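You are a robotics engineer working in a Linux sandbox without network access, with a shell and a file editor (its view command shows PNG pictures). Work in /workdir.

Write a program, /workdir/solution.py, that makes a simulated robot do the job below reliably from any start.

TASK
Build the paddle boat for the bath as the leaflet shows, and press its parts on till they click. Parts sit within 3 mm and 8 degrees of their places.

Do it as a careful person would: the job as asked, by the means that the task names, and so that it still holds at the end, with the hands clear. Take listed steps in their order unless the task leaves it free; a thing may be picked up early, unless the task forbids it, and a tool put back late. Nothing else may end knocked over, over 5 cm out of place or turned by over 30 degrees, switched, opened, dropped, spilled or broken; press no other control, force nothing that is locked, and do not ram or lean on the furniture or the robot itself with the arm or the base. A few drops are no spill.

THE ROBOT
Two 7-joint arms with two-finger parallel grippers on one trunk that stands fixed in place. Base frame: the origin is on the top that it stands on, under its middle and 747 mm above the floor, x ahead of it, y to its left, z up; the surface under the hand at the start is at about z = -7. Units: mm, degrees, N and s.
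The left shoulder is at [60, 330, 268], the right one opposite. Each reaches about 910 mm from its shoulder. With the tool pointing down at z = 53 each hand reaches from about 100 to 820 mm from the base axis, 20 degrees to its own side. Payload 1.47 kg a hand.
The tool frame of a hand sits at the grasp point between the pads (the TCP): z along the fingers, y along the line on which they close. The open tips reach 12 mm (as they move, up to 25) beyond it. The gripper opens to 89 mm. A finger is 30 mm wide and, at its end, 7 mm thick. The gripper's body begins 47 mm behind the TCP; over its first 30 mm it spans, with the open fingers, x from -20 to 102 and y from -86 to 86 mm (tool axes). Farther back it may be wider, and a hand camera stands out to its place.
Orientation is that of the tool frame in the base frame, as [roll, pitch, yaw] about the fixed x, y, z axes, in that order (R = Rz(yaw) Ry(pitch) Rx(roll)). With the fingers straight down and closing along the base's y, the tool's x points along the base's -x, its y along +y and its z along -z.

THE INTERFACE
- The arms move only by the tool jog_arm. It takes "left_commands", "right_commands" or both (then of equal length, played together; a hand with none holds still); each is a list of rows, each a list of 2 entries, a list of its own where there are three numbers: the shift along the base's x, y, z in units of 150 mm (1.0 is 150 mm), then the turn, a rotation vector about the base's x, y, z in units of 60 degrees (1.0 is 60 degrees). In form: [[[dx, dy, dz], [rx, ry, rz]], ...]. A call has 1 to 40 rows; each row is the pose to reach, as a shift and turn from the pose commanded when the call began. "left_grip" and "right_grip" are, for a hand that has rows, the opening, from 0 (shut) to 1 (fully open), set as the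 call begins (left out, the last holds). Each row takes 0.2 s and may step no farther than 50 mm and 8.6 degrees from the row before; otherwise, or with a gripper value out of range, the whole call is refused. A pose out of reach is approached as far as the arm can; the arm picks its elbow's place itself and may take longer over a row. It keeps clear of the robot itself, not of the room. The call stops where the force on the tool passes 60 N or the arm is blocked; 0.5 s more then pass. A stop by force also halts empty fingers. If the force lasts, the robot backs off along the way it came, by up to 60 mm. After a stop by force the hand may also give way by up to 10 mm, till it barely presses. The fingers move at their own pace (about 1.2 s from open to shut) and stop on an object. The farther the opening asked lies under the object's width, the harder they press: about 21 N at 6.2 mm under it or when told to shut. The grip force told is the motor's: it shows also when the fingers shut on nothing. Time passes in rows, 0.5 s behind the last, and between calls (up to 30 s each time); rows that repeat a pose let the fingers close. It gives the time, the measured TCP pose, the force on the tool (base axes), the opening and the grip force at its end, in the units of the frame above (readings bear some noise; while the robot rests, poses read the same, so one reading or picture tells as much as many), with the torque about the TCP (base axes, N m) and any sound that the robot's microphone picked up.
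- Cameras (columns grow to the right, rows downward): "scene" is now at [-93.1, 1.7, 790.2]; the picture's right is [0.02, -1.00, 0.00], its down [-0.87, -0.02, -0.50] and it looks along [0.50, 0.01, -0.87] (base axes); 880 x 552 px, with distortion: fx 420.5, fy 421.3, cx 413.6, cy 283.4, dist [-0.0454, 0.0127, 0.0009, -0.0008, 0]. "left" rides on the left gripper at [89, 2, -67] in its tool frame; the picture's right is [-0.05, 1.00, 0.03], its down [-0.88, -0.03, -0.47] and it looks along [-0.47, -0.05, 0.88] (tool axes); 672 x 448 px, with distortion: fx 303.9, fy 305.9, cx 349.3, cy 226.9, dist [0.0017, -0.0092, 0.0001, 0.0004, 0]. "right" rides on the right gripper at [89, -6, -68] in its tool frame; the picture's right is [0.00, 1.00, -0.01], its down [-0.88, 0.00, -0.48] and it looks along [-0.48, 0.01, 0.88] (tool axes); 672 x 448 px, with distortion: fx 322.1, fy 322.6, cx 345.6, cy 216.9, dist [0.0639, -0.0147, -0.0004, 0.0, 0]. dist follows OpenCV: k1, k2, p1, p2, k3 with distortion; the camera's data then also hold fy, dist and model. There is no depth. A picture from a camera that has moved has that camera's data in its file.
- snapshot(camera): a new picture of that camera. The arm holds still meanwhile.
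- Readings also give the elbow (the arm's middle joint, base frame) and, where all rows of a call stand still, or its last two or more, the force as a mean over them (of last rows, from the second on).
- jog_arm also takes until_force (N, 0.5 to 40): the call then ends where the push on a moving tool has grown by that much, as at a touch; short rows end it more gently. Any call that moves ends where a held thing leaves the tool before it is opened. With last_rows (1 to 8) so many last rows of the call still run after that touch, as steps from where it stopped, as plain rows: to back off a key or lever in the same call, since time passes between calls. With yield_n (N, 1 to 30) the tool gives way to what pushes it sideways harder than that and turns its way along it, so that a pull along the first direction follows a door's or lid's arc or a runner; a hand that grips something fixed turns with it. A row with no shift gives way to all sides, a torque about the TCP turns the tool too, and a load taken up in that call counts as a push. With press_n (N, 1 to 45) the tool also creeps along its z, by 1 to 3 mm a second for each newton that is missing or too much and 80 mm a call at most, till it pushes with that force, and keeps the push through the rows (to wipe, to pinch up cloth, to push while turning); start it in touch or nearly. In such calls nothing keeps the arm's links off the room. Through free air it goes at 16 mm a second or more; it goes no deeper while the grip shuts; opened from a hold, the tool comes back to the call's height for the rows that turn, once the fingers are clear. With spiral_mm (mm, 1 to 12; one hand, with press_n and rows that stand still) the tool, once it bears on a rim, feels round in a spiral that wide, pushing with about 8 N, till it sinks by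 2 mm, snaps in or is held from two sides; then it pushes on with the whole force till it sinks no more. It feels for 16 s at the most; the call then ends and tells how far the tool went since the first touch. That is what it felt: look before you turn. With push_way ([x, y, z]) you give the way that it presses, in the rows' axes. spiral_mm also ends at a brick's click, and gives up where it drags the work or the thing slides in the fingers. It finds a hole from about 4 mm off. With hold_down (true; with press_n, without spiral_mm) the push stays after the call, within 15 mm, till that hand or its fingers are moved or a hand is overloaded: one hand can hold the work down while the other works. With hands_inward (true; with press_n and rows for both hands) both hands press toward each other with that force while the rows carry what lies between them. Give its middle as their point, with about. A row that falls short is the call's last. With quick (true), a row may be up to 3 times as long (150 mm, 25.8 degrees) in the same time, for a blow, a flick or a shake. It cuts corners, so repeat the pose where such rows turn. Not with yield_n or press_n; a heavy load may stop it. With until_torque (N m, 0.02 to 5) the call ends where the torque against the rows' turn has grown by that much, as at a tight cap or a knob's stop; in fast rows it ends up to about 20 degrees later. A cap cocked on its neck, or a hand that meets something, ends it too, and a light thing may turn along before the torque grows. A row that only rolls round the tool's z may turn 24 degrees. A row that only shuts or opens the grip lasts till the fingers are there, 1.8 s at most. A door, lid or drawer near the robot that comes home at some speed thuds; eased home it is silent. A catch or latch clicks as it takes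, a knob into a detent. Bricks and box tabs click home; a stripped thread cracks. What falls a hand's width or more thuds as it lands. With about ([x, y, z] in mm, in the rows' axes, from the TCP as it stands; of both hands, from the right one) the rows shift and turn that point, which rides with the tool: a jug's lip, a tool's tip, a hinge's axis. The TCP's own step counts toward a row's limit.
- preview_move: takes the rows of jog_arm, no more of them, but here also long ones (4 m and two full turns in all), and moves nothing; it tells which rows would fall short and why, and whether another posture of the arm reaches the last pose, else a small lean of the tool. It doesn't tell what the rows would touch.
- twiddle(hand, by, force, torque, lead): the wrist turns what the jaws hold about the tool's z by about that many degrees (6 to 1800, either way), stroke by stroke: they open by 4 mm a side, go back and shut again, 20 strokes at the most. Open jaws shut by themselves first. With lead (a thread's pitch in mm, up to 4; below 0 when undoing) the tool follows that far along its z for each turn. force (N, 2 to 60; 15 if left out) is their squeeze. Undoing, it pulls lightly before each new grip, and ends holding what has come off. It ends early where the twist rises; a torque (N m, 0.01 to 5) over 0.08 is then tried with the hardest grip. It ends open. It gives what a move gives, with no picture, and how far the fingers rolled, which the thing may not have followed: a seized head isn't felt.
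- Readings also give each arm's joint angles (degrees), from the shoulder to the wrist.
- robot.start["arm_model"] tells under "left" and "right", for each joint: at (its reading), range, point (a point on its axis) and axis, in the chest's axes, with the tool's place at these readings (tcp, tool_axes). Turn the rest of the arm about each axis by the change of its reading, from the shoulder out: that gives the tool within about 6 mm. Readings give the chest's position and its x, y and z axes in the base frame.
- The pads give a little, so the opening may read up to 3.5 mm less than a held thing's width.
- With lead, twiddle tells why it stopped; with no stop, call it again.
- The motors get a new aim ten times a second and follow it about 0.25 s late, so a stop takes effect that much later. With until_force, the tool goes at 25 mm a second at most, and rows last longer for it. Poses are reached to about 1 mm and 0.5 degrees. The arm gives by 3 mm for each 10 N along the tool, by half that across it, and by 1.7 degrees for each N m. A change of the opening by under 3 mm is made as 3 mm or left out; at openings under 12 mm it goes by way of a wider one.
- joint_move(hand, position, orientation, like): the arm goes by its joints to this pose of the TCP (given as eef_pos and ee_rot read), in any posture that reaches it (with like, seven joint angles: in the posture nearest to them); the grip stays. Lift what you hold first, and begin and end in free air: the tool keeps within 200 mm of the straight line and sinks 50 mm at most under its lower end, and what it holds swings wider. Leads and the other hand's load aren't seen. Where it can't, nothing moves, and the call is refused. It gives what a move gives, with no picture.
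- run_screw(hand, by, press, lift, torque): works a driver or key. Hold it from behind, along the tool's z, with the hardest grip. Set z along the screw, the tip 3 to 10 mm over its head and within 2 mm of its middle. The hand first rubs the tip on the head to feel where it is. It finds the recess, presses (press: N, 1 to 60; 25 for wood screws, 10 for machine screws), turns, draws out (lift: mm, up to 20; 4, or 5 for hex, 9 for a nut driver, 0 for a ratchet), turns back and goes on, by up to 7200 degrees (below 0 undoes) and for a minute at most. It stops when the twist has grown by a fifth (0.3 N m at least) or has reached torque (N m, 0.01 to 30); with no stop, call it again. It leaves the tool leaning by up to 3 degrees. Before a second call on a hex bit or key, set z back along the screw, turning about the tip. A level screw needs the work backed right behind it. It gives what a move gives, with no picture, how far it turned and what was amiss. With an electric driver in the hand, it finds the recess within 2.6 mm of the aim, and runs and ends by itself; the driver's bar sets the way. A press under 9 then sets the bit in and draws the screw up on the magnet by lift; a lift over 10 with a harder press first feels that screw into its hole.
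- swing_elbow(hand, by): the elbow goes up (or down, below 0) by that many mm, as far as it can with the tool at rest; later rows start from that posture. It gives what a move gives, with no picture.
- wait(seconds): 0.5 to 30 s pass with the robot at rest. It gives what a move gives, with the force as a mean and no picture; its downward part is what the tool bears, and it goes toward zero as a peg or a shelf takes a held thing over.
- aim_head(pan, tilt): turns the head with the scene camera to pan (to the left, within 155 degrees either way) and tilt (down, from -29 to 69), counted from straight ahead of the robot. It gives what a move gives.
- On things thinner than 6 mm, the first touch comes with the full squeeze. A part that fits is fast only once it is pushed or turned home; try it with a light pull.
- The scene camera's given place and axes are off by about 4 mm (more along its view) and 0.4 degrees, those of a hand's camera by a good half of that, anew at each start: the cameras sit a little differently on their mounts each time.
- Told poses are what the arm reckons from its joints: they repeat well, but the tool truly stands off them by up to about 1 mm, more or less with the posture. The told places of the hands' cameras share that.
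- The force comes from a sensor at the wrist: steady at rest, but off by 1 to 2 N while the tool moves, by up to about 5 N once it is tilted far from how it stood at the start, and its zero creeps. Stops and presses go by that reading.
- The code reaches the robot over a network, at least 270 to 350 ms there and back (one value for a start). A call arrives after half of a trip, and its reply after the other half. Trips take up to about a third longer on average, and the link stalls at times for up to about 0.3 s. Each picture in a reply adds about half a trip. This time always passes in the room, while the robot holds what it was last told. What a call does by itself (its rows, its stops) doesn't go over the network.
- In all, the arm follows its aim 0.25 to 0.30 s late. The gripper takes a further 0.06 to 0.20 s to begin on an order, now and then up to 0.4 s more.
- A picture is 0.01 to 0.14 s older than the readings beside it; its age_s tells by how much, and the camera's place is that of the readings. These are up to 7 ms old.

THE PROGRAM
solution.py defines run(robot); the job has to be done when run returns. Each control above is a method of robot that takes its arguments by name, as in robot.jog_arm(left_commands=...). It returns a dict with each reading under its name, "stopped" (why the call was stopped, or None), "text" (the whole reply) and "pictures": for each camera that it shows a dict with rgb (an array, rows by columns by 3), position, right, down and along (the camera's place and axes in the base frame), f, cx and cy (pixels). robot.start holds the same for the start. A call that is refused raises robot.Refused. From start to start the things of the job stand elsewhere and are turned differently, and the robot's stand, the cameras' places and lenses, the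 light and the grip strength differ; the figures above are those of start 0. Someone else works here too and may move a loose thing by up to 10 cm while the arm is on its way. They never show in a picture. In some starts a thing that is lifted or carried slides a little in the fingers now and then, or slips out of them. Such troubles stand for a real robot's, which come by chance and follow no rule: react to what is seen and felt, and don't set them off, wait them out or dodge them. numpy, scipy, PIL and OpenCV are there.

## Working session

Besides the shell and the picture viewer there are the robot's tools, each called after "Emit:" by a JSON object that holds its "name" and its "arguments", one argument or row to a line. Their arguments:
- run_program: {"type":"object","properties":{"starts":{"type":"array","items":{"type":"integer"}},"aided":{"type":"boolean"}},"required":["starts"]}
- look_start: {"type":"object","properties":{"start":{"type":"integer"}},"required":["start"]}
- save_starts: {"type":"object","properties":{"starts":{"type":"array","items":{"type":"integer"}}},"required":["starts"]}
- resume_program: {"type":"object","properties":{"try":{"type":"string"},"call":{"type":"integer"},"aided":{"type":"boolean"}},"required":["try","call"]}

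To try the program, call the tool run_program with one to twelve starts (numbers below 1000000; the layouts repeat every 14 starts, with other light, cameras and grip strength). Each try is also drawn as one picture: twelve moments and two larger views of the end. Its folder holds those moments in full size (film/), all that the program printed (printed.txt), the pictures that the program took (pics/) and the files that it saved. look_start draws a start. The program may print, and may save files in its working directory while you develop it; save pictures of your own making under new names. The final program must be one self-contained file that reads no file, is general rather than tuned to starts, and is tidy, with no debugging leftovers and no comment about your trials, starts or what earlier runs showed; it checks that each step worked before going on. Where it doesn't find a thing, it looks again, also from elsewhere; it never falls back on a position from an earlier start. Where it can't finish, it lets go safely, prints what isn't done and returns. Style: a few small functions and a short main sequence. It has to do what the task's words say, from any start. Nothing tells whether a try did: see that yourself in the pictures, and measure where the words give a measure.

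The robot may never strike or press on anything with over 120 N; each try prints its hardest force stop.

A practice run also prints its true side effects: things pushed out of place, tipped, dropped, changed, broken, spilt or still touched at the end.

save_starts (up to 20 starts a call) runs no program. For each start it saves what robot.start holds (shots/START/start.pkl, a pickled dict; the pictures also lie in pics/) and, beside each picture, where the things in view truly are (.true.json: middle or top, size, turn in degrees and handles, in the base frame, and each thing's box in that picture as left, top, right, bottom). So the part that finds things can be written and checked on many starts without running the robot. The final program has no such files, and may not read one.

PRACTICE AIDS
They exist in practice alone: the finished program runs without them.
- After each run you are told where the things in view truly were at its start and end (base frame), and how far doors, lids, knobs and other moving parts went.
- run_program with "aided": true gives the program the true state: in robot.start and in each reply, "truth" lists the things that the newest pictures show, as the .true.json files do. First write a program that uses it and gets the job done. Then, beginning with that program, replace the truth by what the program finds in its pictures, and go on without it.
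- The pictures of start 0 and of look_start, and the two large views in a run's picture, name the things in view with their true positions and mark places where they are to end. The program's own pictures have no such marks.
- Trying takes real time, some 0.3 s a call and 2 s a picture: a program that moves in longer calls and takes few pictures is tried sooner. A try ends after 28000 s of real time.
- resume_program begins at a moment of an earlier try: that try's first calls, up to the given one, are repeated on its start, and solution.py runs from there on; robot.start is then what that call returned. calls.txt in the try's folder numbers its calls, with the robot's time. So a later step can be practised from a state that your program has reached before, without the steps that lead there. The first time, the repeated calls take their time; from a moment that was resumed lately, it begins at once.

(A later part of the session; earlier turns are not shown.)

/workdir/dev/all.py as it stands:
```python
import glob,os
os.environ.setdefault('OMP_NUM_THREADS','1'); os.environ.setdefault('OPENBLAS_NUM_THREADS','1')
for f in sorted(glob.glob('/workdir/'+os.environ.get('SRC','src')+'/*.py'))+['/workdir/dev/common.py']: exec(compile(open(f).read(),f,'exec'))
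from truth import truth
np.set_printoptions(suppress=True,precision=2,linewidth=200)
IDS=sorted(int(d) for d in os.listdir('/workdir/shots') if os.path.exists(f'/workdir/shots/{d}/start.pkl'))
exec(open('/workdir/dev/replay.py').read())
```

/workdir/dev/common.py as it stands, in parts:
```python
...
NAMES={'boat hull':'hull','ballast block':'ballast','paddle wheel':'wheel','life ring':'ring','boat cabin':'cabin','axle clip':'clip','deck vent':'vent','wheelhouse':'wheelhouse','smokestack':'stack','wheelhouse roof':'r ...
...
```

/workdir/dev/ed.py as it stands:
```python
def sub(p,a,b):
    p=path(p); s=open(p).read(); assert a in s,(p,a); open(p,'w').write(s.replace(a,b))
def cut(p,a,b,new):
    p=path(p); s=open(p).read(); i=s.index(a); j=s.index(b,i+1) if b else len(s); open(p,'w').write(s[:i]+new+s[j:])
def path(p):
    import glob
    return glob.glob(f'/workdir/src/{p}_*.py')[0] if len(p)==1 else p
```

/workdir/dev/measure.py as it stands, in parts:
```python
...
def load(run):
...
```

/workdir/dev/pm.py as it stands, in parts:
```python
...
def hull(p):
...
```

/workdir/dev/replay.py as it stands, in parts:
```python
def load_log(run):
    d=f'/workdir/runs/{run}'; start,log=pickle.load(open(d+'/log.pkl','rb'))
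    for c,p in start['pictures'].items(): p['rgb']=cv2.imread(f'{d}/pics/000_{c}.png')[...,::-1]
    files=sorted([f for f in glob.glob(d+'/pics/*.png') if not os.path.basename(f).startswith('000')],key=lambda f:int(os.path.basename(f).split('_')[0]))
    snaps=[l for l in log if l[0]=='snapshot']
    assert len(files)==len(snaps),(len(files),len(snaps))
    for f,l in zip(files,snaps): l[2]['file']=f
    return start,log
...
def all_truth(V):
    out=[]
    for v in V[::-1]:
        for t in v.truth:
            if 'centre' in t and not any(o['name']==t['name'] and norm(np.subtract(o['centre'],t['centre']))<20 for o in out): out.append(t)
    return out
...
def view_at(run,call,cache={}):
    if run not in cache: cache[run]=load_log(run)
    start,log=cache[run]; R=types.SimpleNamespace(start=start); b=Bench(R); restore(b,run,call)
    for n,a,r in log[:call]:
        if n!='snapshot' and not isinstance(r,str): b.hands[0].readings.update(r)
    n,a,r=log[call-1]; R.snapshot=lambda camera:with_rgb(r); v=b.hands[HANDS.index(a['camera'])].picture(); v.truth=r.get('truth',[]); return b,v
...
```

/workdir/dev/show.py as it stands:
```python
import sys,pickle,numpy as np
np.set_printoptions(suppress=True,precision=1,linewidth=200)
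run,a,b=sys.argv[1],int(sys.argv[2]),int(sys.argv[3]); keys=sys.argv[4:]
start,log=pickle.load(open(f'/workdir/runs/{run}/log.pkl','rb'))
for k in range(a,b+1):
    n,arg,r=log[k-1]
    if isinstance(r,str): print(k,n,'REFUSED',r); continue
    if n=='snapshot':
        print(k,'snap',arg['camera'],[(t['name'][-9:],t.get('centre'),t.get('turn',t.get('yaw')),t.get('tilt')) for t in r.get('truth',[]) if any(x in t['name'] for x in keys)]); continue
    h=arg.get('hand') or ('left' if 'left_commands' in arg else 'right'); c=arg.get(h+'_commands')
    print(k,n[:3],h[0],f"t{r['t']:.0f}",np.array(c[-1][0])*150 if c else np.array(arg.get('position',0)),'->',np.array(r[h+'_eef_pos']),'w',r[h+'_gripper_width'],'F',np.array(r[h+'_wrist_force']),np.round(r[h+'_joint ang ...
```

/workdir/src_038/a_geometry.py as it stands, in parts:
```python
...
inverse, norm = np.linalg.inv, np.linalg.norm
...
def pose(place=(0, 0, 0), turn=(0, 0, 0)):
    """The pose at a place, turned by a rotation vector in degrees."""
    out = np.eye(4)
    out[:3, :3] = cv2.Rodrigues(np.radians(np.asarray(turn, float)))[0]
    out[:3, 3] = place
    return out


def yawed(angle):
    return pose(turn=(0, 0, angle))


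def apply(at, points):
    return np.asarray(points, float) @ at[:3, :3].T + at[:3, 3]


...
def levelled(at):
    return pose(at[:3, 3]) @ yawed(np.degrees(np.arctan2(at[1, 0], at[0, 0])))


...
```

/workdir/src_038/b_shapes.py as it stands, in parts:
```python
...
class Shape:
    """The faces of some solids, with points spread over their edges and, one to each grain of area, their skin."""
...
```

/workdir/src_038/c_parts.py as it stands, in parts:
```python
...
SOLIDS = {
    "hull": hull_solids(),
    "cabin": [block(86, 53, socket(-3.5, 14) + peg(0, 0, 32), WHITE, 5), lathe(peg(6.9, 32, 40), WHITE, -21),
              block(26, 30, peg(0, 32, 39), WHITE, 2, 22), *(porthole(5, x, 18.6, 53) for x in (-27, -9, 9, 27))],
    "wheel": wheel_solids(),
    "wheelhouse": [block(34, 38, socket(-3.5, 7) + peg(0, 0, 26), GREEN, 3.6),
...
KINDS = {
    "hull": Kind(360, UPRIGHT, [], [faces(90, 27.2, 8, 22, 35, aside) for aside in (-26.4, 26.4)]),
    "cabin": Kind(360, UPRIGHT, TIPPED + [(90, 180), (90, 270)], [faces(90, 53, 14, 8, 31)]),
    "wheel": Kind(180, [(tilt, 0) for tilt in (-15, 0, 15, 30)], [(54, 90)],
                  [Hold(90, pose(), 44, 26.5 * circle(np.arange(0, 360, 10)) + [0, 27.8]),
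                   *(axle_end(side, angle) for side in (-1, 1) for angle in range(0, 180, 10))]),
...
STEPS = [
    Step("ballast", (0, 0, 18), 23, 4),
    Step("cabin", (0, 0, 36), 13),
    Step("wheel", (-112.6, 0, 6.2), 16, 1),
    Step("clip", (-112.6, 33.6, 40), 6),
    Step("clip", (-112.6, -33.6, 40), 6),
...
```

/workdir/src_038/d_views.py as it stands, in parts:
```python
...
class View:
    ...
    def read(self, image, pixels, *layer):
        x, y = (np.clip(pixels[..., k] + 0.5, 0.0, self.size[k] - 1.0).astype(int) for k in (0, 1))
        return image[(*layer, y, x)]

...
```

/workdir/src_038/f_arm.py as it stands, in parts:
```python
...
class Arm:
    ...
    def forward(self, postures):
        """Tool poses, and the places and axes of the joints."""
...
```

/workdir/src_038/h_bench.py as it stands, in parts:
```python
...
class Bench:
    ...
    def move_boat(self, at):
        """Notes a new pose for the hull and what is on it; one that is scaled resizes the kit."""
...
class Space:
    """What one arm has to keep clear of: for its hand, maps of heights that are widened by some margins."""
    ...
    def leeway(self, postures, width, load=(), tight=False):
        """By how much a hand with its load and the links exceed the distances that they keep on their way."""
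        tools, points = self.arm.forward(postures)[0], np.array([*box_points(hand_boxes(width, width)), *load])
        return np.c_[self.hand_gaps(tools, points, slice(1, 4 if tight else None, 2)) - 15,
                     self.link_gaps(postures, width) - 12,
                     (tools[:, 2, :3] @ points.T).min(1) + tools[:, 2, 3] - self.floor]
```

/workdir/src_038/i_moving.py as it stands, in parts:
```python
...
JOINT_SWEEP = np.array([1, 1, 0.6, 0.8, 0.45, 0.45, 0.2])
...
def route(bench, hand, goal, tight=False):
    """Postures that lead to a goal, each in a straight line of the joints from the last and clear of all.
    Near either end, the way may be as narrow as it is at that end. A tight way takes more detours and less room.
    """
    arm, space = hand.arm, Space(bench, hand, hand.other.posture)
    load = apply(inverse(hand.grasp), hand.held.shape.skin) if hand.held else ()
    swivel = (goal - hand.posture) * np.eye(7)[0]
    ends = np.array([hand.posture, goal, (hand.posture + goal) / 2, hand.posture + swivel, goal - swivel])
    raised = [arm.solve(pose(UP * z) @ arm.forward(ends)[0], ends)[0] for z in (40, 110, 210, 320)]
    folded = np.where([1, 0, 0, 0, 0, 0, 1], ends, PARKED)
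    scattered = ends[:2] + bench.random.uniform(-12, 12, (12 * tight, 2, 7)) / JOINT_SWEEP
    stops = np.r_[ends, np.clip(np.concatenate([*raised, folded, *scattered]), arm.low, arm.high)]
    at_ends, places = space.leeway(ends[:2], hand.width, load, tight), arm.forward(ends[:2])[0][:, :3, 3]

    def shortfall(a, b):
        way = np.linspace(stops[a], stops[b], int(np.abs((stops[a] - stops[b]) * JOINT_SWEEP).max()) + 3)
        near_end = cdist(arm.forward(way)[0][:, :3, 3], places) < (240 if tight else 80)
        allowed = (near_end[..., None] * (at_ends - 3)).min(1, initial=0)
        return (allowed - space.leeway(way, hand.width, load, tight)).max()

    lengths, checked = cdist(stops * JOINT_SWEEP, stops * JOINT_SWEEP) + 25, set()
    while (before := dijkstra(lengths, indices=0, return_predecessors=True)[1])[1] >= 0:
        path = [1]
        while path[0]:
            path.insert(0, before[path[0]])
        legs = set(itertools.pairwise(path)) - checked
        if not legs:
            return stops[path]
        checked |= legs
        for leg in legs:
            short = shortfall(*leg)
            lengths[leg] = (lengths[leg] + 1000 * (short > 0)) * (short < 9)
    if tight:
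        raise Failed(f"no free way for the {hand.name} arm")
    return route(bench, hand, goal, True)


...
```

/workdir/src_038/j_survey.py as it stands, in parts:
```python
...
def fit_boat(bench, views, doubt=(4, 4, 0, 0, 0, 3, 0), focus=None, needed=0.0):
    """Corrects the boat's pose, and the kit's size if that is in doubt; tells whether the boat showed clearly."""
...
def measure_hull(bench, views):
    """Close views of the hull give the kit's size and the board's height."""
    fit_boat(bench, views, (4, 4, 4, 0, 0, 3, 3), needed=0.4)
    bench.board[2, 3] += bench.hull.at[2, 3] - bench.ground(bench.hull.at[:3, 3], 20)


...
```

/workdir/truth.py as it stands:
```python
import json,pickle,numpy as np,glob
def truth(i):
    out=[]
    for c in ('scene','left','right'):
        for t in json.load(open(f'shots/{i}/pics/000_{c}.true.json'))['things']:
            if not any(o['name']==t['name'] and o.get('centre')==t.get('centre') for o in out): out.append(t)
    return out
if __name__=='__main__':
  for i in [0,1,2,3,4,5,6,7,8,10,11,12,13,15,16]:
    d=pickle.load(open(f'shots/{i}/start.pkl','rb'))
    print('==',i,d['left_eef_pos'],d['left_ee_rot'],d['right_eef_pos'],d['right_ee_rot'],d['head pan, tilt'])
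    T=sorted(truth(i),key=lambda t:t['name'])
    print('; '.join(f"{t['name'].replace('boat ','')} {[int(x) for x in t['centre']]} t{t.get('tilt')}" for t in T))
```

```bash
cd /workdir && python3 dev/show.py 038_start82 499 566 stack q text | cut -c1-330
```

```text
499 snap right [('mokestack', [110.0, -58.0, 10.0], -13.0, 90), ('ack crown', [271.0, 139.0, 12.0], 89.0, 0)]
500 joi r t1026 [ 413.1 -220.8  228. ] -> [ 413.3 -221.1  228.5] w 88.5 F [ 0.1 -0.6 -0.1] [ 13 -24   1 142   6  56  20]   
501 joi r t1028 [ 370.3 -590.8  358.9] -> [ 370.5 -591.4  359.3] w 88.5 F [-0.3 -0.7  0.4] [-39 -30  -1 130  -1  60   0]   
502 joi l t1032 [455.3 186.2 327.6] -> [455.3 187.9 327.1] w 88.9 F [-0.2 -0.3 -0.3] [  2 -10  21 111  -7  81  -6]   
503 joint_move REFUSED it found no way there; nothing moved
504 jog l t1035 [-25.3 -68.2 -40.8] -> [430.4 117.7 286.5] w 88.9 F [ 0.1 -0.1 -0.1] [  8  -6  27 113  -8  79  -5]   
505 jog l t1036 [-41.5 -60.3 -40.6] -> [387.7  57.5 246.3] w 88.9 F [-0.4 -0.3  0.1] [ 13  -2  32 115 -10  76  -5]   
506 jog l t1038 [-54.2 -53.  -39.4] -> [334.1   4.5 206.3] w 88.9 F [0.  0.1 0.2] [ 18   3  38 116 -12  74  -4]   
507 jog l t1040 [-68.1 -40.5 -36.1] -> [265.9 -35.9 170.8] w 88.9 F [-0.4 -0.3 -0.3] [ 24   7  42 118 -14  72  -4]   
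508 jog l t1042 [-76.6 -25.6 -34.5] -> [189.2 -61.4 135.8] w 88.9 F [ 0.1 -0.1 -0.3] [ 31  13  47 120 -17  70  -3]   
509 jog l t1043 [-82.1  -8.9 -30. ] -> [119.1 -68.8 110.5] w 88.9 F [ 0.1 -0.4  0.2] [ 37  16  50 122 -18  68  -2]   
510 snap left [('mokestack', [110.0, -58.0, 10.0], -13.0, 90), ('ack crown', [271.0, 139.0, 12.0], 89.0, 0)]
511 jog l t1046 [0. 0. 0.] -> [119.1 -68.7 110.3] w 41.0 F [-0.2 -0.3 -0.3] [ 37  16  50 122 -18  68  -2]   
512 jog l t1051 [-11.9  -1.3 -79.5] -> [107.6 -69.8  31. ] w 41.0 F [-0.2 -0.5 -0.1] [ 32  35  57 123 -38  64  12]   
513 jog l t1052 [-0.4 -0.2 -0.2] -> [106.5 -70.   31. ] w 41.0 F [-0.1 -0.2 -0.2] [ 32  36  57 122 -38  65  11]   
514 jog l t1054 [0. 0. 0.] -> [106.6 -70.   31. ] w 25.0 F [-0.3 -0.4 -0.3] [ 32  36  57 122 -38  65  11]   
515 jog l t1055 [-0.  -0.   0.1] -> [106.6 -70.   31. ] w 25.0 F [-0.3 -0.2 -0.3] [ 32  36  57 122 -38  65  11]   
516 jog l t1056 [ 0.  0. 75.] -> [106.4 -70.3  77.4] w 25.0 F [-0.1  0.  -0.4] [ 28  30  62 122 -32  69   8]   
517 joint_move REFUSED it found no way there; nothing moved
518 jog l t1058 [0.9 0.4 6.5] -> [106.2 -70.2  77.6] w 25.0 F [-0.3 -0.1 -0.4] [ 28  30  62 122 -32  69   8]   
519 jog l t1059 [ 1.5  0.3 13. ] -> [106.2 -70.2  77.6] w 25.0 F [-0.2 -0.2 -0.5] [ 28  30  62 122 -32  69   8]   
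520 jog l t1060 [ 1.6  0.3 19.7] -> [106.2 -70.2  77.6] w 25.0 F [-0.3 -0.1 -0.6] [ 28  30  62 122 -32  69   8]   
521 jog l t1062 [ 0.   0.  38.8] -> [106.2 -70.2  77.6] w 25.0 F [-0.3  0.  -0.4] [ 28  30  62 122 -32  69   8]   
522 joint_move REFUSED it found no way there; nothing moved
523 jog l t1063 [0.2 1.9 1.6] -> [106.2 -70.2  77.6] w 25.0 F [ 0.1  0.2 -0.5] [ 28  30  62 122 -32  69   8]   
524 jog l t1064 [0.6 3.3 4.4] -> [106.2 -70.2  77.6] w 25.0 F [-0.2  0.1 -0.5] [ 28  30  62 122 -32  69   8]   
525 jog l t1066 [1.  3.7 8.5] -> [106.2 -70.2  77.6] w 25.0 F [-0.2 -0.2 -0.5] [ 28  30  62 122 -32  69   8]   
526 jog l t1067 [ 1.2  3.2 13.8] -> [106.2 -70.2  77.6] w 25.0 F [-0.3 -0.1 -0.4] [ 28  30  62 122 -32  69   8]   
527 jog l t1068 [ 1.2  1.9 20.4] -> [106.2 -70.2  77.6] w 25.0 F [-0.4  0.1 -0.5] [ 28  30  62 122 -32  69   8]   
528 jog l t1071 [ -0.   -0.  -46.8] -> [106.4 -70.6  30.8] w 25.0 F [-0.1  0.6  0.6] [ 32  36  57 122 -38  65  12]   
529 jog l t1072 [0. 0. 0.] -> [106.5 -70.6  30.7] w 41.0 F [-0.2 -0.3 -0.5] [ 32  36  57 122 -38  65  12]   
530 jog l t1073 [-0.  -0.   0.1] -> [106.5 -70.6  30.7] w 41.0 F [ 0.  -0.3 -0.2] [ 32  36  57 122 -38  65  12]   
531 jog l t1075 [ 0.  0. 75.] -> [106.6 -70.4  77.7] w 41.0 F [ 0.   0.1 -0.5] [ 28  30  63 122 -32  69   8]   
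532 jog l t1077 [0. 0. 0.] -> [106.6 -70.4  77.2] w 88.9 F [ 0.  -0.3 -0.5] [ 28  30  63 122 -32  69   8]   
533 joi l t1079 [320.1 -64.2 111.2] -> [320.5 -64.5 111.6] w 88.9 F [-0.2 -0.3 -0.5] [ 36  20  30 114 -29  65  52]   
534 joi l t1082 [534.3  26.7 152.4] -> [534.3  26.8 152.6] w 88.9 F [-0.1 -0.1 -0.4] [ 42  20   0 108 -35  54 103]   
535 snap left [('mokestack', [109.0, -58.0, 10.0], -12.0, 90), ('ack crown', [271.0, 139.0, 12.0], 89.0, 0)]
536 joi l t1085 [533.3  92.3 145.8] -> [534.   92.  145.9] w 88.9 F [ 0.  -0.3  0.3] [ 28  12  -4 119  10  41 138]   
537 snap left [('mokestack', [109.0, -58.0, 10.0], -12.0, 90), ('ack crown', [271.0, 139.0, 12.0], 89.0, 0)]
538 joi l t1091 [349.3 -27.4 116.8] -> [349.2 -27.  116.2] w 88.9 F [-0.2 -0.3 -0.1] [ 44   9   1 126  19  49   2]   
539 joi l t1094 [143.1 -58.1 104.4] -> [142.6 -57.7 104.2] w 88.9 F [-0.1 -0.3 -0.3] [  60    6    6  133   30   57 -134]   
540 snap left [('mokestack', [109.0, -58.0, 10.0], -12.0, 90), ('ack crown', [271.0, 139.0, 12.0], 89.0, 0)]
541 joi l t1100 [133.  -78.2 105.3] -> [133.4 -77.9 105.1] w 88.9 F [-0.3 -0.4 -0.3] [ 71   6   6 131   7  52  33]   
542 snap left [('mokestack', [109.0, -58.0, 10.0], -12.0, 90), ('ack crown', [271.0, 139.0, 12.0], 89.0, 0)]
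543 joi l t1103 [138.5 -47.4 105.3] -> [138.8 -47.5 105.8] w 88.9 F [ 0.  -0.3  0.2] [ 68  -5   6 145  16  40  81]   
544 snap left [('mokestack', [109.0, -58.0, 10.0], -12.0, 90), ('ack crown', [271.0, 139.0, 12.0], 89.0, 0)]
545 joi l t1106 [145.5   3.1 150.1] -> [146.2   3.5 149.7] w 88.9 F [-0.2 -0.7 -0.1] [ 72 -24  -1 156  11  42 124]   
546 snap left [('mokestack', [109.0, -58.0, 10.0], -12.0, 90), ('ack crown', [271.0, 139.0, 12.0], 89.0, 0)]
547 joi l t1110 [133.  -78.2 105.3] -> [132.9 -78.1 105.1] w 88.9 F [-0.2  0.1  0.2] [ 75   6   2 131   7  52  32]   
548 snap left [('mokestack', [109.0, -58.0, 10.0], -12.0, 90), ('ack crown', [271.0, 139.0, 12.0], 89.0, 0)]
549 joint_move REFUSED it found no way there; nothing moved
550 jog l t1116 [-7.4  4.6 -5.3] -> [125.7 -73.7  99.6] w 88.9 F [-0.1 -0.3  0.4] [ 75   8   4 129   4  54  25]   
551 jog l t1117 [-6.3  3.8 -3.3] -> [119.2 -70.2  96.7] w 88.9 F [-0.2 -0.7  0.2] [ 76   9   5 128   1  57  19]   
552 jog l t1118 [-4.9  2.7 -1.8] -> [114.7 -67.6  95.4] w 88.9 F [-0.2 -0.4 -0.5] [ 76  10   6 126  -1  60  11]   
553 jog l t1120 [-4.4  1.   0.4] -> [110.1 -66.5  95.5] w 88.9 F [-0.3 -0.3 -0.3] [ 76  11   8 125  -4  62   4]   
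554 jog l t1122 [-2.6 -1.   3.8] -> [107.5 -66.9  98.8] w 88.9 F [-0.3  0.  -0.4] [100  12 -16 123  -1  64  -7]   
555 jog l t1123 [-1.4 -3.4  6.8] -> [107.4 -66.9  98.8] w 88.9 F [ 0.   0.  -0.4] [100  12 -16 123  -1  64  -7]   
556 snap left [('mokestack', [109.0, -58.0, 10.0], -12.0, 90), ('ack crown', [271.0, 139.0, 12.0], 89.0, 0)]
557 jog l t1125 [0. 0. 0.] -> [107.4 -66.9  98.7] w 40.6 F [ 0.1  0.  -0.3] [100  12 -16 123  -1  64  -7]   
558 jog l t1130 [ -1.5  -3.4 -68.1] -> [106.  -70.8  31.3] w 40.6 F [0.2 0.  0.1] [129  28 -44 124  16  56 -29]   
559 jog l t1131 [-0.1  0.5 -0.7] -> [105.8 -69.8  30.2] w 40.6 F [-0.1 -0.2 -0.2] [129  28 -44 124  16  56 -29]   
560 jog l t1133 [0. 0. 0.] -> [105.9 -69.8  30.2] w 25.0 F [-0.1 -0.3 -0.2] [129  28 -44 124  16  56 -29]   
561 jog l t1134 [0. 0. 0.] -> [105.9 -69.8  30.2] w 25.0 F [-0.2 -0.4 -0.2] [129  28 -44 124  16  56 -29]   
562 jog l t1136 [ 0.  0. 75.] -> [105.8 -70.2  71.9] w 25.0 F [-0.4 -0.2 -0.3] [ 65  17  22 123 -13  61  -7]   
563 joi l t1139 [144.7 -24.4 109. ] -> [145.5 -24.2 108.9] w 25.0 F [-0.5 -0.3 -0.4] [ 50  17  11 121  23  79 -77]   
564 joi l t1142 [240.2 -59.1 116.4] -> [240.6 -59.4 116.4] w 25.0 F [-0.2  0.  -0.4] [  33   27    4  119   57   85 -150]   
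565 snap left [('mokestack', [222.0, -69.0, 104.0], -25.0, 0), ('ack crown', [271.0, 139.0, 12.0], 89.0, 0)]
566 jog l t1147 [ -0.4   0.1 -76. ] -> [240.1 -59.   40.7] w 25.0 F [ 0.  -0.4  1.7] [  34   38    4  116   58   81 -156]   
```

```bash
cd /workdir && python3 dev/show.py 038_start75 630 662 vent q | cut -c1-250; awk '$1>=270 && $1<=326' runs/038_start71/trace.txt | cut -c1-190; python3 dev/show.py 038_start71 300 352 clip hull | cut -c1-250
```

```text
630 joi l t1448 [181.  200.  172.7] -> [181.2 200.  173.1] w 88.8 F [-0.1  0.6  0. ] [ 40 -54   2 166   5  77  20]   
631 joi l t1450 [213.4 309.2 206.2] -> [213.7 309.7 206.6] w 88.8 F [0.  0.3 0. ] [ -3 -64   0 164   6  88  37]   
632 snap left [('deck vent', [73.0, 227.0, 9.0], -44.0, 84), ('deck vent', [339.0, 57.0, 59.0], 23.0, 0)]
633 joi l t1453 [181.5 200.5 173. ] -> [181.7 200.8 173.1] w 88.8 F [0.1 0.9 0.1] [ 41 -54   1 166   5  78  20]   
634 joi l t1455 [ 67.2 136.8 135.9] -> [ 67.5 136.9 135.8] w 88.8 F [0.2 0.7 0.2] [ 85 -45   2 168   2  67   5]   
635 snap left [('deck vent', [73.0, 227.0, 9.0], -44.0, 84), ('deck vent', [339.0, 57.0, 59.0], 23.0, 0)]
636 joi l t1482 [117.4 161.3  97.7] -> [118.1 161.3  97.6] w 88.8 F [0.1 1.  0.2] [ 93 -38  14 174 -22  63  50]   
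637 joi l t1484 [119.8 221.2 172.7] -> [120.4 221.6 172.7] w 88.8 F [0.3 0.8 0.6] [123 -35 -11 163 -25 100   6]   
638 joi l t1486 [ 41.1 195.8 142. ] -> [ 41.1 196.2 142.1] w 88.8 F [0.6 1.3 0.4] [114 -32   3 162 -10  84 -15]   
639 snap left [('deck vent', [73.0, 227.0, 9.0], -44.0, 84), ('deck vent', [339.0, 57.0, 59.0], 23.0, 0)]
640 jog l t1489 [0. 0. 0.] -> [ 41.3 196.2 142.3] w 39.2 F [0.3 1.1 0.5] [114 -32   3 162 -10  84 -15]   
641 jog l t1493 [ -0.1  -0.6 -75.3] -> [ 41.3 195.7  66.6] w 38.8 F [0.3 1.  0.6] [112 -18   4 167 -11  66 -12]   
642 jog l t1496 [ 18.7  18.4 -36.2] -> [ 59.8 213.8  30.6] w 38.8 F [0.4 0.8 0.7] [110 -14   3 172 -15  56 -11]   
643 jog l t1497 [0. 0. 0.] -> [ 59.8 213.8  30.6] w 23.7 F [0.4 0.9 0.5] [110 -14   3 172 -15  56 -11]   
644 jog l t1499 [-18.8 -18.5  36.5] -> [ 41.5 195.6  67.9] w 23.7 F [0.3 0.9 0.4] [111 -18   5 167 -11  66 -12]   
645 jog l t1501 [ 0.  0. 75.] -> [ 41.2 194.4 141.8] w 23.7 F [0.4 1.1 0.3] [114 -32   3 162 -10  84 -16]   
646 joi l t1512 [  7.3 223.6  98.4] -> [  7.4 223.4  98. ] w 23.7 F [0.4 0.7 0.7] [107 -38  11 171   6  74 -22]   
647 joi l t1514 [122.7 225.7 112.3] -> [122.5 225.  112.2] w 23.7 F [0.1 0.6 0.3] [ 59 -36   7 168   0  77 -19]   
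648 joi l t1516 [187.6 327.9 126.8] -> [188.2 327.5 126.4] w 23.7 F [ 0.1  0.5 -0.1] [  9 -34   5 165  -5  81 -17]   
649 joi l t1518 [134.4 444.9 141.9] -> [134.7 444.7 141.6] w 23.7 F [ 0.   0.  -0.3] [-40 -31   2 161 -10  84 -15]   
650 joi l t1522 [441.3 469.2 119. ] -> [442.  468.7 119.1] w 23.7 F [-0.2  0.3 -0.4] [ -41   19    0  119   39   80 -146]   
651 snap left [('deck vent', [443.0, 449.0, 99.0], 1.0, 5), ('deck vent', [339.0, 57.0, 59.0], 23.0, 0)]
652 jog l t1527 [ -0.7  -0.2 -75. ] -> [440.9 468.9  43.9] w 23.7 F [-0.3  0.5 -0.5] [ -41   28    1  119   41   72 -153]   
653 jog l t1528 [ 0.4 -0.4  0.2] -> [440.7 468.7  43.4] w 23.7 F [-0.2  0.3 -0.5] [ -41   28    1  119   41   72 -152]   
654 jog l t1530 [0. 0. 0.] -> [440.7 468.7  43.4] w 38.8 F [-0.2  0.4 -0.3] [ -41   28    1  119   41   72 -152]   
655 jog l t1531 [-0.   0.1  0.1] -> [440.7 468.7  43.4] w 38.8 F [-0.4  0.2 -0.4] [ -41   28    1  119   41   72 -152]   
656 jog l t1532 [ 0.  0. 75.] -> [440.4 468.  119.3] w 38.8 F [-0.3  0.4 -0.7] [ -41   19    0  119   39   80 -146]   
657 jog l t1534 [0. 0. 0.] -> [440.5 468.  119. ] w 88.8 F [-0.2  0.4 -0.5] [ -41   19    0  119   39   80 -146]   
658 joi l t1536 [426.5 468.6 116.7] -> [425.9 468.1 116. ] w 88.8 F [-0.1  0.4 -0.2] [ -34    8    2  126   22   66 -145]   
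659 snap left [('deck vent', [441.0, 448.0, 22.0], -3.0, 0), ('deck vent', [339.0, 57.0, 59.0], 23.0, 0)]
660 joi l t1540 [450.1 477.4 108.3] -> [449.8 477.1 108.4] w 88.8 F [-0.4  0.3 -0.1] [-25  10  -2 125  16  60 -57]   
661 joi l t1543 [481.6 480.4 106.2] -> [481.6 480.  105.9] w 88.8 F [-0.1  0.5  0. ] [-19  11  -3 124   8  54  33]   
662 snap left [('deck vent', [441.0, 448.0, 22.0], -3.0, 0), ('deck vent', [339.0, 57.0, 59.0], 23.0, 0)]
273 TAKE wheel right cost 7 (0,0) lean 0/1 w 46.8 [506.2  96.1  37.3] L0 -> [359.1 222.1  16.5] L1 t 565.1
279    grip_part wheel 0.60 [0.2 1.5 0. ] [ 0.  0. -0.] err [0.4 1.6 2.3] lean 0/0
287    follow_held wheel 0.66 [-0.6  0.1  1.3] [ 0.  0. -0.] err [-0.1  0.8  1.3] lean 0/0
287    fit_boat 0.49 [49, 49, 49] [-0.4  0.9  0. ] [-0.   0.   0.2] err [-0.1  1.1  1.4] lean 1/0
288      jog r [ -0.9   1.3 -46.9] [0.1 0.  0.3] -> [358.  222.8 115.7] F [ 0.3 -0.5 -0.7] 46.8  
289    follow_held wheel 0.65 [-0.2  0.   0.2] [ 0. -0. -0.] err [0.1 0.8 1. ] lean 0/1
289    fit_boat 0.42 [42, 42, 42] [0.1 0.3 0. ] [ 0.  -0.  -0.1] err [0.  1.4 1.4] lean 1/0
289    aim [358.3 223.2  89.4] True
291      jog r [  0.1   0.1 -19.1] [-0.1 -0.1 -0.2] -> [358.5 222.9  89.1] F [ 0.1 -0.1 -1. ] 46.8  
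296    fit_boat 0.48 [48, 48, 48] [-0.1  1.   0. ] [-0.   0.  -0.3] err [-0.1  1.5  1.4] lean 1/0
296    check_seated wheel 0.68 [-0.4 -0.9 -1.9] [0. 0. 0.] err [-0.4  1.2  1.2] lean 1/0
296 CHECKPOINT clip
300    fit_boat 0.40 [40, 40, 40] [-0.2 -0.9  0. ] [ 0.  -0.   0.4] err [-0.3  0.6  1.4] lean 1/0
300    WHEEL 0.4 err [-0.8  0.5  0.3] lean 0/0
306 TAKE clip left cost 19 (0,7) lean 0/1 w 28.7 [485.3 585.3  15.9] L0 -> [392.9 215.5  51.6] L1 t 634.0
308    grip_part clip 0.74 [ 0.6 -0.   0. ] [0. 0. 0.] err [-0.1  0.3  1.9] lean 0/0
316    follow_held clip 0.80 [-1.4 -0.   3.2] [-0. -0. -0.] err [-1.5 -0.4 -1.1] lean 1/1
316    fit_boat 0.59 [59, 59, 59] [ 0.2 -0.9  0. ] [ 0.   0.  -0.6] err [-0.1 -0.3  1.4] lean 1/0
321      jog r [-0. -0. -8.] [0 0 0] -> [311.3  18.1  68.9] F [-0.1 -0.5 -0.3] 0.0  stopped in row 6 (right hand): the force
322      jog r [ 0.  0. -2.] [0. 0. 0.] -> [311.6  18.3  68.9] F [-0.8 -1.6  3.4] 0.0  
323      jog r [-1.1 -0.9 -3.2] [0.1 0.3 0. ] -> [311.7  18.8  68.7] F [ 0.2 -2.6  8.3] 0.0  
324      jog r [-1.7 -2.9 -5.1] [-0.2  0.7 -0. ] -> [311.8  18.8  68.6] F [-0.3 -1.2 16.2] 0.0  
325      jog l [  1.9  -2.2 -55.8] [-0.2  0.2 -0.8] -> [403.  211.3 102.8] F [-0.3 -0.6 -0.4] 28.9  
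326    follow_held clip 0.80 [-0.1  0.   0.1] [-0. -0. -0.] err [-1.2 -0.5 -0.4] lean 1/1
326    fit_boat 0.56 [55, 55, 56] [1.2 0.2 0. ] [-0.  -0.   0.1] err [ 1.2 -1.2  1.4] lean 1/0
326    aim [404.7 211.7  86.4] True
300 snap right [('boat hull', [332.0, 106.0, 31.0], -103.0, 0), ('axle clip', [540.0, 280.0, 14.0], -120.0, 0), ('axle clip', [486.0, 585.0, 14.0], 90.0, 0)]
301 joi r t623 [ 581.5 -232.9  296.9] -> [ 581.2 -232.8  297.2] w 88.9 F [ 0.3 -0.1 -0.8]    
302 joi r t626 [ 370.7 -590.8  358.9] -> [ 371.8 -590.3  359.3] w 88.9 F [ 0.  -0.9 -1. ]    
303 joi l t629 [493.6 591.5 108.6] -> [493.1 591.9 109.1] w 88.9 F [-0.1 -0.5 -0.4]    
304 snap left [('boat hull', [332.0, 106.0, 31.0], -103.0, 0), ('axle clip', [540.0, 280.0, 14.0], -120.0, 0), ('axle clip', [486.0, 585.0, 14.0], 90.0, 0)]
305 joi l t634 [476.6 589.4 108.6] -> [476.7 588.6 109.1] w 88.9 F [-0.5 -0.6  0. ]    
306 snap left [('boat hull', [332.0, 106.0, 31.0], -103.0, 0), ('axle clip', [540.0, 280.0, 14.0], -120.0, 0), ('axle clip', [486.0, 585.0, 14.0], 90.0, 0)]
307 joi l t640 [493.3 585.3 114.5] -> [493.4 585.3 114.7] w 88.9 F [-0.4 -0.6  0.1]    
308 snap left [('boat hull', [332.0, 106.0, 31.0], -103.0, 0), ('axle clip', [540.0, 280.0, 14.0], -120.0, 0), ('axle clip', [486.0, 585.0, 14.0], 90.0, 0)]
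309 jog l t642 [0. 0. 0.] -> [493.4 585.3 114.6] w 44.9 F [-0.3 -0.6  0. ]    
310 jog l t646 [  0.5  -0.  -75.1] -> [494.  585.7  39.1] w 44.9 F [-0.5 -0.6  0.1]    
311 jog l t648 [-0.1 -0.4  0.4] -> [494.2 584.8  39.6] w 44.9 F [-0.4 -0.6 -0.1]    
312 jog l t649 [0. 0. 0.] -> [494.2 585.   39.5] w 28.9 F [-0.6 -0.5  0. ]    
313 jog l t650 [0. 0. 0.] -> [494.2 585.   39.5] w 28.9 F [-0.5 -0.5  0.1]    
314 jog l t652 [ 0.  0. 75.] -> [493.1 584.6 114.7] w 28.9 F [-0.6 -0.8 -0.1]    
315 joi l t654 [400.6 213.4 158.3] -> [401.  214.3 158.2] w 28.9 F [-0.4 -0.5 -0.3]    
316 snap left [('boat hull', [332.0, 106.0, 31.0], -103.0, 0), ('axle clip', [540.0, 280.0, 14.0], -120.0, 0), ('axle clip', [393.0, 217.0, 133.0], 77.0, 1)]
317 jog r t659 [0. 0. 0.] -> [ 370.7 -590.7  359.3] w 0.0 F [ 0.3 -0.9 -1.2]    
318 joi r t661 [ 487.4 -276.4  256.3] -> [ 487.3 -275.4  256. ] w 0.0 F [ 0.1 -0.1 -1.1]    
319 joi r t663 [311.1  17.5 148.8] -> [311.1  16.8 148.5] w 0.0 F [-0.2 -0.7 -0.7]    
320 jog r t668 [  0.    0.7 -74.8] -> [311.1  18.   74.8] w 0.0 F [ 0.1 -0.1 -0.6]    
321 jog r t670 [-0. -0. -8.] -> [311.3  18.1  68.9] w 0.0 F [-0.1 -0.5 -0.3]   stopped in row 6 (right hand): the force on the tool changed by as much as was asked; the  
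322 jog r t671 [ 0.  0. -2.] -> [311.6  18.3  68.9] w 0.0 F [-0.8 -1.6  3.4]    
323 jog r t672 [-1.1 -0.9 -3.2] -> [311.7  18.8  68.7] w 0.0 F [ 0.2 -2.6  8.3]    
324 jog r t673 [-1.7 -2.9 -5.1] -> [311.8  18.8  68.6] w 0.0 F [-0.3 -1.2 16.2]    
325 jog l t677 [  1.9  -2.2 -55.8] -> [403.  211.3 102.8] w 28.9 F [-0.3 -0.6 -0.4]    
326 snap left [('boat hull', [332.0, 107.0, 31.0], -103.0, 0), ('axle clip', [540.0, 280.0, 14.0], -120.0, 0), ('axle clip', [395.0, 214.0, 77.0], 77.0, 1)]
327 jog l t679 [ 1.7  0.4 -7.4] -> [405.2 211.3  95.2] w 28.9 F [-0.1 -0.7 -0.1]    
328 jog l t681 [-0.5  0.4 -8.8] -> [404.5 210.9  88.4] w 28.9 F [-0.2 -0.5  0.2]   stopped in row 6 (left hand): the force on the tool changed by as much as was asked; the c 
329 snap left [('boat hull', [332.0, 107.0, 31.0], -103.0, 0), ('axle clip', [540.0, 280.0, 14.0], -120.0, 0), ('axle clip', [396.0, 213.0, 63.0], 77.0, 0)]
330 jog l t683 [ 0.  0. -2.] -> [405.  210.8  88.5] w 28.9 F [-0.9 -0.1  4.1]    
331 jog l t684 [-1.6  0.4 -3.2] -> [405.  210.9  88.5] w 28.9 F [0.  0.2 8.8]    
332 jog l t685 [-1.4  0.4 -2.5] -> [405.  211.   88.3] w 28.9 F [ 0.2  0.5 14.1]    
333 jog l t686 [ 3.5 -0.7  7.6] -> [404.7 211.3  88.5] w 28.5 F [ 0.1 -0.5  0.4]    
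334 jog l t687 [0. 0. 0.] -> [404.6 211.2  88.5] w 28.5 F [ 0.1 -0.6  0.3]    
335 jog l t689 [0. 0. 0.] -> [404.5 211.1  88.5] w 44.9 F [-0.1 -0.6 -0.5]    
336 jog l t690 [-0.  -0.   0.2] -> [404.5 211.1  88.5] w 44.9 F [-0.2 -0.6 -0.5]    
337 jog l t691 [ 0.  0. 75.] -> [404.1 212.  163.3] w 44.9 F [-0.2 -0.5 -0.4]    
338 jog l t693 [0. 0. 0.] -> [404.2 211.7 163.3] w 88.9 F [-0.2 -0.5 -0.5]    
339 snap left [('boat hull', [332.0, 107.0, 31.0], -103.0, 0), ('axle clip', [540.0, 280.0, 14.0], -120.0, 0), ('axle clip', [465.0, 201.0, 15.0], 154.0, 90)]
340 jog l t696 [0. 0. 0.] -> [404.3 211.7 163.3] w 0.0 F [-0.3 -0.7 -0.5]    
341 joi l t699 [394.7 215.3 170.8] -> [394.9 215.4 171.2] w 0.0 F [-0.6 -0.4 -0.3]    
342 jog l t703 [ -0.2  -0.1 -75.4] -> [394.2 215.4  95.2] w 0.0 F [-0.3 -0.7 -0.3]    
343 jog l t705 [-0. -0. -8.] -> [394.7 215.3  87.7] w 0.0 F [-0.5 -0.5 -0.1]    
344 jog l t706 [ 0.  0. -2.] -> [394.5 215.4  85.7] w 0.0 F [-0.2 -0.6 -0.1]    
345 jog l t707 [ 0.6 -0.3 -3.2] -> [395.2 215.   82.3] w 0.0 F [-0.1 -0.3 -0.2]    
346 jog l t708 [-0.2  0.4 -5.1] -> [395.6 215.2  79.4] w 0.0 F [-1.9 -1.4  4.2]    
347 jog l t709 [-1.6 -0.  -7. ] -> [397.6 214.4  79.1] w 0.0 F [-0.5  2.1 16.7]    
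348 jog l t710 [-4.6  1.8 -7. ] -> [397.8 214.7  78.7] w 0.0 F [ 2.5  1.2 27.5]    
349 jog l t711 [-5.1  1.6 -7. ] -> [397.9 215.2  78.2] w 0.0 F [ 5.1  2.2 37.5]    
350 jog l t712 [0. 0. 0.] -> [397.9 215.2  78.2] w 0.0 F [ 5.1  2.  37.4]    
351 jog l t714 [ 0.  0. 75.] -> [382.7 219.  131.1] w 0.0 F [-0.2 -0.5 -0.6]    
352 jog l t716 [0. 0. 0.] -> [383.1 218.9 131. ] w 88.9 F [-0.3 -0.7 -0.4]    
```

```bash
cd /workdir && cat > dev/t103.py <<'E'
exec(open('dev/all.py').read())
b,v=view_at('038_start75',635); h=b.hands[0]
goal=np.array([114,-32,3,162,-10,84,-15.]); 
start,log=load_log('038_start75'); goal=np.array(log[637][1]['like'])
print(h.posture,h.other.posture,goal)
s=Space(b,h,h.other.posture)
way=np.linspace(h.posture,goal,16)
print(np.c_[h.arm.forward(way)[0][:,:3,3],s.leeway(way,h.width,(),True)].round(0))
E
python3 dev/t103.py; for r in runs/03[78]_*; do echo $r $(grep -h "level err" $r/trace.txt); done
```

```text
[ 84.9 -44.8   2.  167.7   2.4  67.    5. ] [-38.4 -30.   -1.2 130.   -0.7  60.    0.4] [117.07 -32.    -0.03 161.69 -10.69  84.73 -14.12]
[[  67.  137.  136.  107.   55.   10.  223.  199.   29.   74.   71.]
 [  63.  142.  135. -690. -714.    3.  222.  202.   24.   78.   69.]
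 [  59.  146.  134. -741. -741.   -4.  220.  206.   20.   75.   68.]
 [  55.  151.  134. -746. -746.  -10.  218.  211.   19.   72.   67.]
 [  52.  156.  133. -749. -749.  -15.  217.  217.   17.   65.   66.]
 [  50.  160.  133. -742. -753.  -19.  215.  223.   16.   59.   65.]
 [  47.  165.  133. -734. -745.  -23.  214.  228.   16.   53.   64.]
 [  45.  169.  133. -737. -737.  -25.  212.  227.   18.   46.   64.]
 [  44.  173.  134. -729. -740.  -26.  211.  227.   22.   41.   64.]
 [  43.  177.  134. -732. -743.  -25.  210.  227.   26.   35.   65.]
 [  42.  181.  135. -725. -735.  -23.  209.  228.   32.   30.   66.]
 [  41.  184.  136. -718. -728.  -19.  207.  230.   32.   25.   67.]
 [  41.  188.  137.   57.   46.  -15.  206.  232.   30.   20.   68.]
 [  41.  191.  139.  106.  106.  -10.  205.  235.   28.   16.   69.]
 [  41.  193.  140.  107.  107.   -4.  204.  238.   26.   12.   71.]
 [  41.  196.  142.  107.  107.    3.  204.  242.   24.    9.   71.]]
runs/037_start126 306 level err [-0.2 -0.3 0.7] lean 0/0
runs/037_start66 221 level err [ 0.5 -0.3 1.2] lean 0/0
runs/037_start71
runs/037_start72
runs/037_start73
runs/037_start74
runs/037_start75
runs/037_start76
runs/037_start77
runs/037_start81
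runs/038_start71 204 level err [0.1 0.1 1.4] lean 1/0
runs/038_start72 113 level err [0.2 0.5 0.3] lean 0/0
runs/038_start73 185 level err [-0.2 0.2 0.9] lean 0/0
runs/038_start74 119 level err [ 0.2 -0.2 0.3] lean 0/0
runs/038_start75 172 level err [-0.1 0.8 1.3] lean 0/0
runs/038_start76 257 level err [ 0.3 -0.7 0.9] lean 0/0
runs/038_start77 146 level err [-0.2 -0.3 0.8] lean 0/0
runs/038_start78 164 level err [-0.2 0.5 0.7] lean 0/0
runs/038_start80 163 level err [-0. -0.5 0.8] lean 0/0
runs/038_start81 116 level err [1.1 0.2 0.3] lean 0/0
runs/038_start82 94 level err [-0.2 -0.2 0.1] lean 0/0
runs/038_start97 145 level err [-0.3 -0.1 0.5] lean 0/0
```

```bash
cd /workdir && python3 - <<'E'
exec(open('dev/ed.py').read())
sub('i','ends[:2] + bench.random.uniform(-12, 12, (12 * tight, 2, 7))','ends[:3] + bench.random.uniform(-12, 12, (200 * tight, 3, 7))')
sub('i','''    def shortfall(a, b):
        way = np.linspace(stops[a], stops[b], int(np.abs((stops[a] - stops[b]) * JOINT_SWEEP).max()) + 3)
''','''    def shortfall(way):
''')
sub('i','''load, tight)).max()

''','''load, tight)).max(1)

    stops = stops[shortfall(stops) < 9][:50]
''')
sub('i','''        for leg in legs:
            short = shortfall(*leg)
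            lengths[leg] = (lengths[leg] + 1000 * (short > 0)) * (short < 9)
''','''        for a, b in legs:
            count = int(np.abs((stops[a] - stops[b]) * JOINT_SWEEP).max()) + 3
            short = shortfall(np.linspace(stops[a], stops[b], count)).max()
            lengths[a, b] = (lengths[a, b] + 1000 * (short > 0)) * (short < 9)
''')
sub('j','''    fit_boat(bench, views, (4, 4, 4, 0, 0, 3, 3), needed=0.4)
''','''    bench.move_boat(levelled(bench.hull.at))
    fit_boat(bench, views, (4, 4, 4, 0, 0, 3, 3), needed=0.4)
''')
E
cat >> dev/t103.py <<'E'
for k in range(6):
    t=time.time()
    try: r=route(b,h,goal); print(len(r),r[1:-1].round())
    except Failed as e: print(e)
    print(time.time()-t)
E
python3 dev/t103.py | tail -n +18
```

```text
4 [[ 87. -52.   3. 168. -20.  93.  14.]
 [123. -41.   5. 159.  -5.  95.  -4.]]
2.3295016288757324
4 [[ 84. -53.   5. 167.  13.  89.  -1.]
 [127. -42.  14. 159.  -3.  94. -24.]]
2.1605260372161865
4 [[ 92. -47. -13. 166.  -3.  86. -22.]
 [103. -50.   2. 173.   5.  74.  11.]]
1.7487986087799072
4 [[ 90. -49. -10. 176. -11.  56.  16.]
 [112. -42.   3. 168. -27.  90. -15.]]
1.744654655456543
4 [[ 94. -44. -16. 171. -17.  69. -29.]
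 [108. -39.   5. 176.  -1.  63.  -1.]]
1.7173588275909424
4 [[ 88. -54.  17. 172.  29.  72.  60.]
 [118. -36.  -0. 157. -10.  93. -15.]]
1.9546821117401123
```

```bash
cd /workdir && cat > dev/t104.py <<'E'
# end state from the last truths of aided runs
exec(open('dev/all.py').read())
MID={n:Shape(SOLIDS[n]).middle*[n!='duck',1,1] for n in SOLIDS}
for run in sys.argv[1:]:
    start,log=pickle.load(open(f'{run}/log.pkl','rb'))
    T=all_truth([types.SimpleNamespace(truth=r.get('truth',[])) for n,a,r in log if n=='snapshot'][-2:])
    h=[t for t in T if t['name']=='boat hull'][0]; s=max(h['size'])/252.4
    H=pose(h['centre'])@yawed(h['yaw'])@pose(-MID['hull']*s); out=[]
    for st in STEPS:
        want=(np.add(st.place,MID[st.name]))*s; ts=[t for t in T if NAMES.get(t['name'])==st.name]
        if not ts: out.append(st.name+'?'); continue
        t=min(ts,key=lambda t:norm(apply(inverse(H),t['centre'])-want)); e=apply(inverse(H),t['centre'])-want
        k=KINDS[st.name].turn; dy=k and (t['yaw']-h['yaw']+k/2)%k-k/2
        if norm(e)>1.9 or abs(dy)>2 or (t['tilt']>2 and st.name!='wheel'): out.append(f"{st.name} {e.round(1)} {dy} {t['tilt']}")
    print(run,out)
E
python3 dev/t104.py runs/038_* runs/037_start66 runs/037_start126
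```

```text
runs/038_start71 ['ballast?', 'wheel [ 1.   2.5 -0.7] 0.0 0']
runs/038_start72 []
runs/038_start73 ['ballast?']
runs/038_start74 []
runs/038_start75 []
runs/038_start76 ['flag [0.2 1.  2. ] 0.0 0']
runs/038_start77 ['ballast?', 'wheel [-0.2 -2.   0.4] 1.0 0']
runs/038_start78 []
runs/038_start80 ['ballast?']
runs/038_start81 []
runs/038_start82 ['duck?']
runs/038_start97 []
runs/037_start66 []
runs/037_start126 []
```

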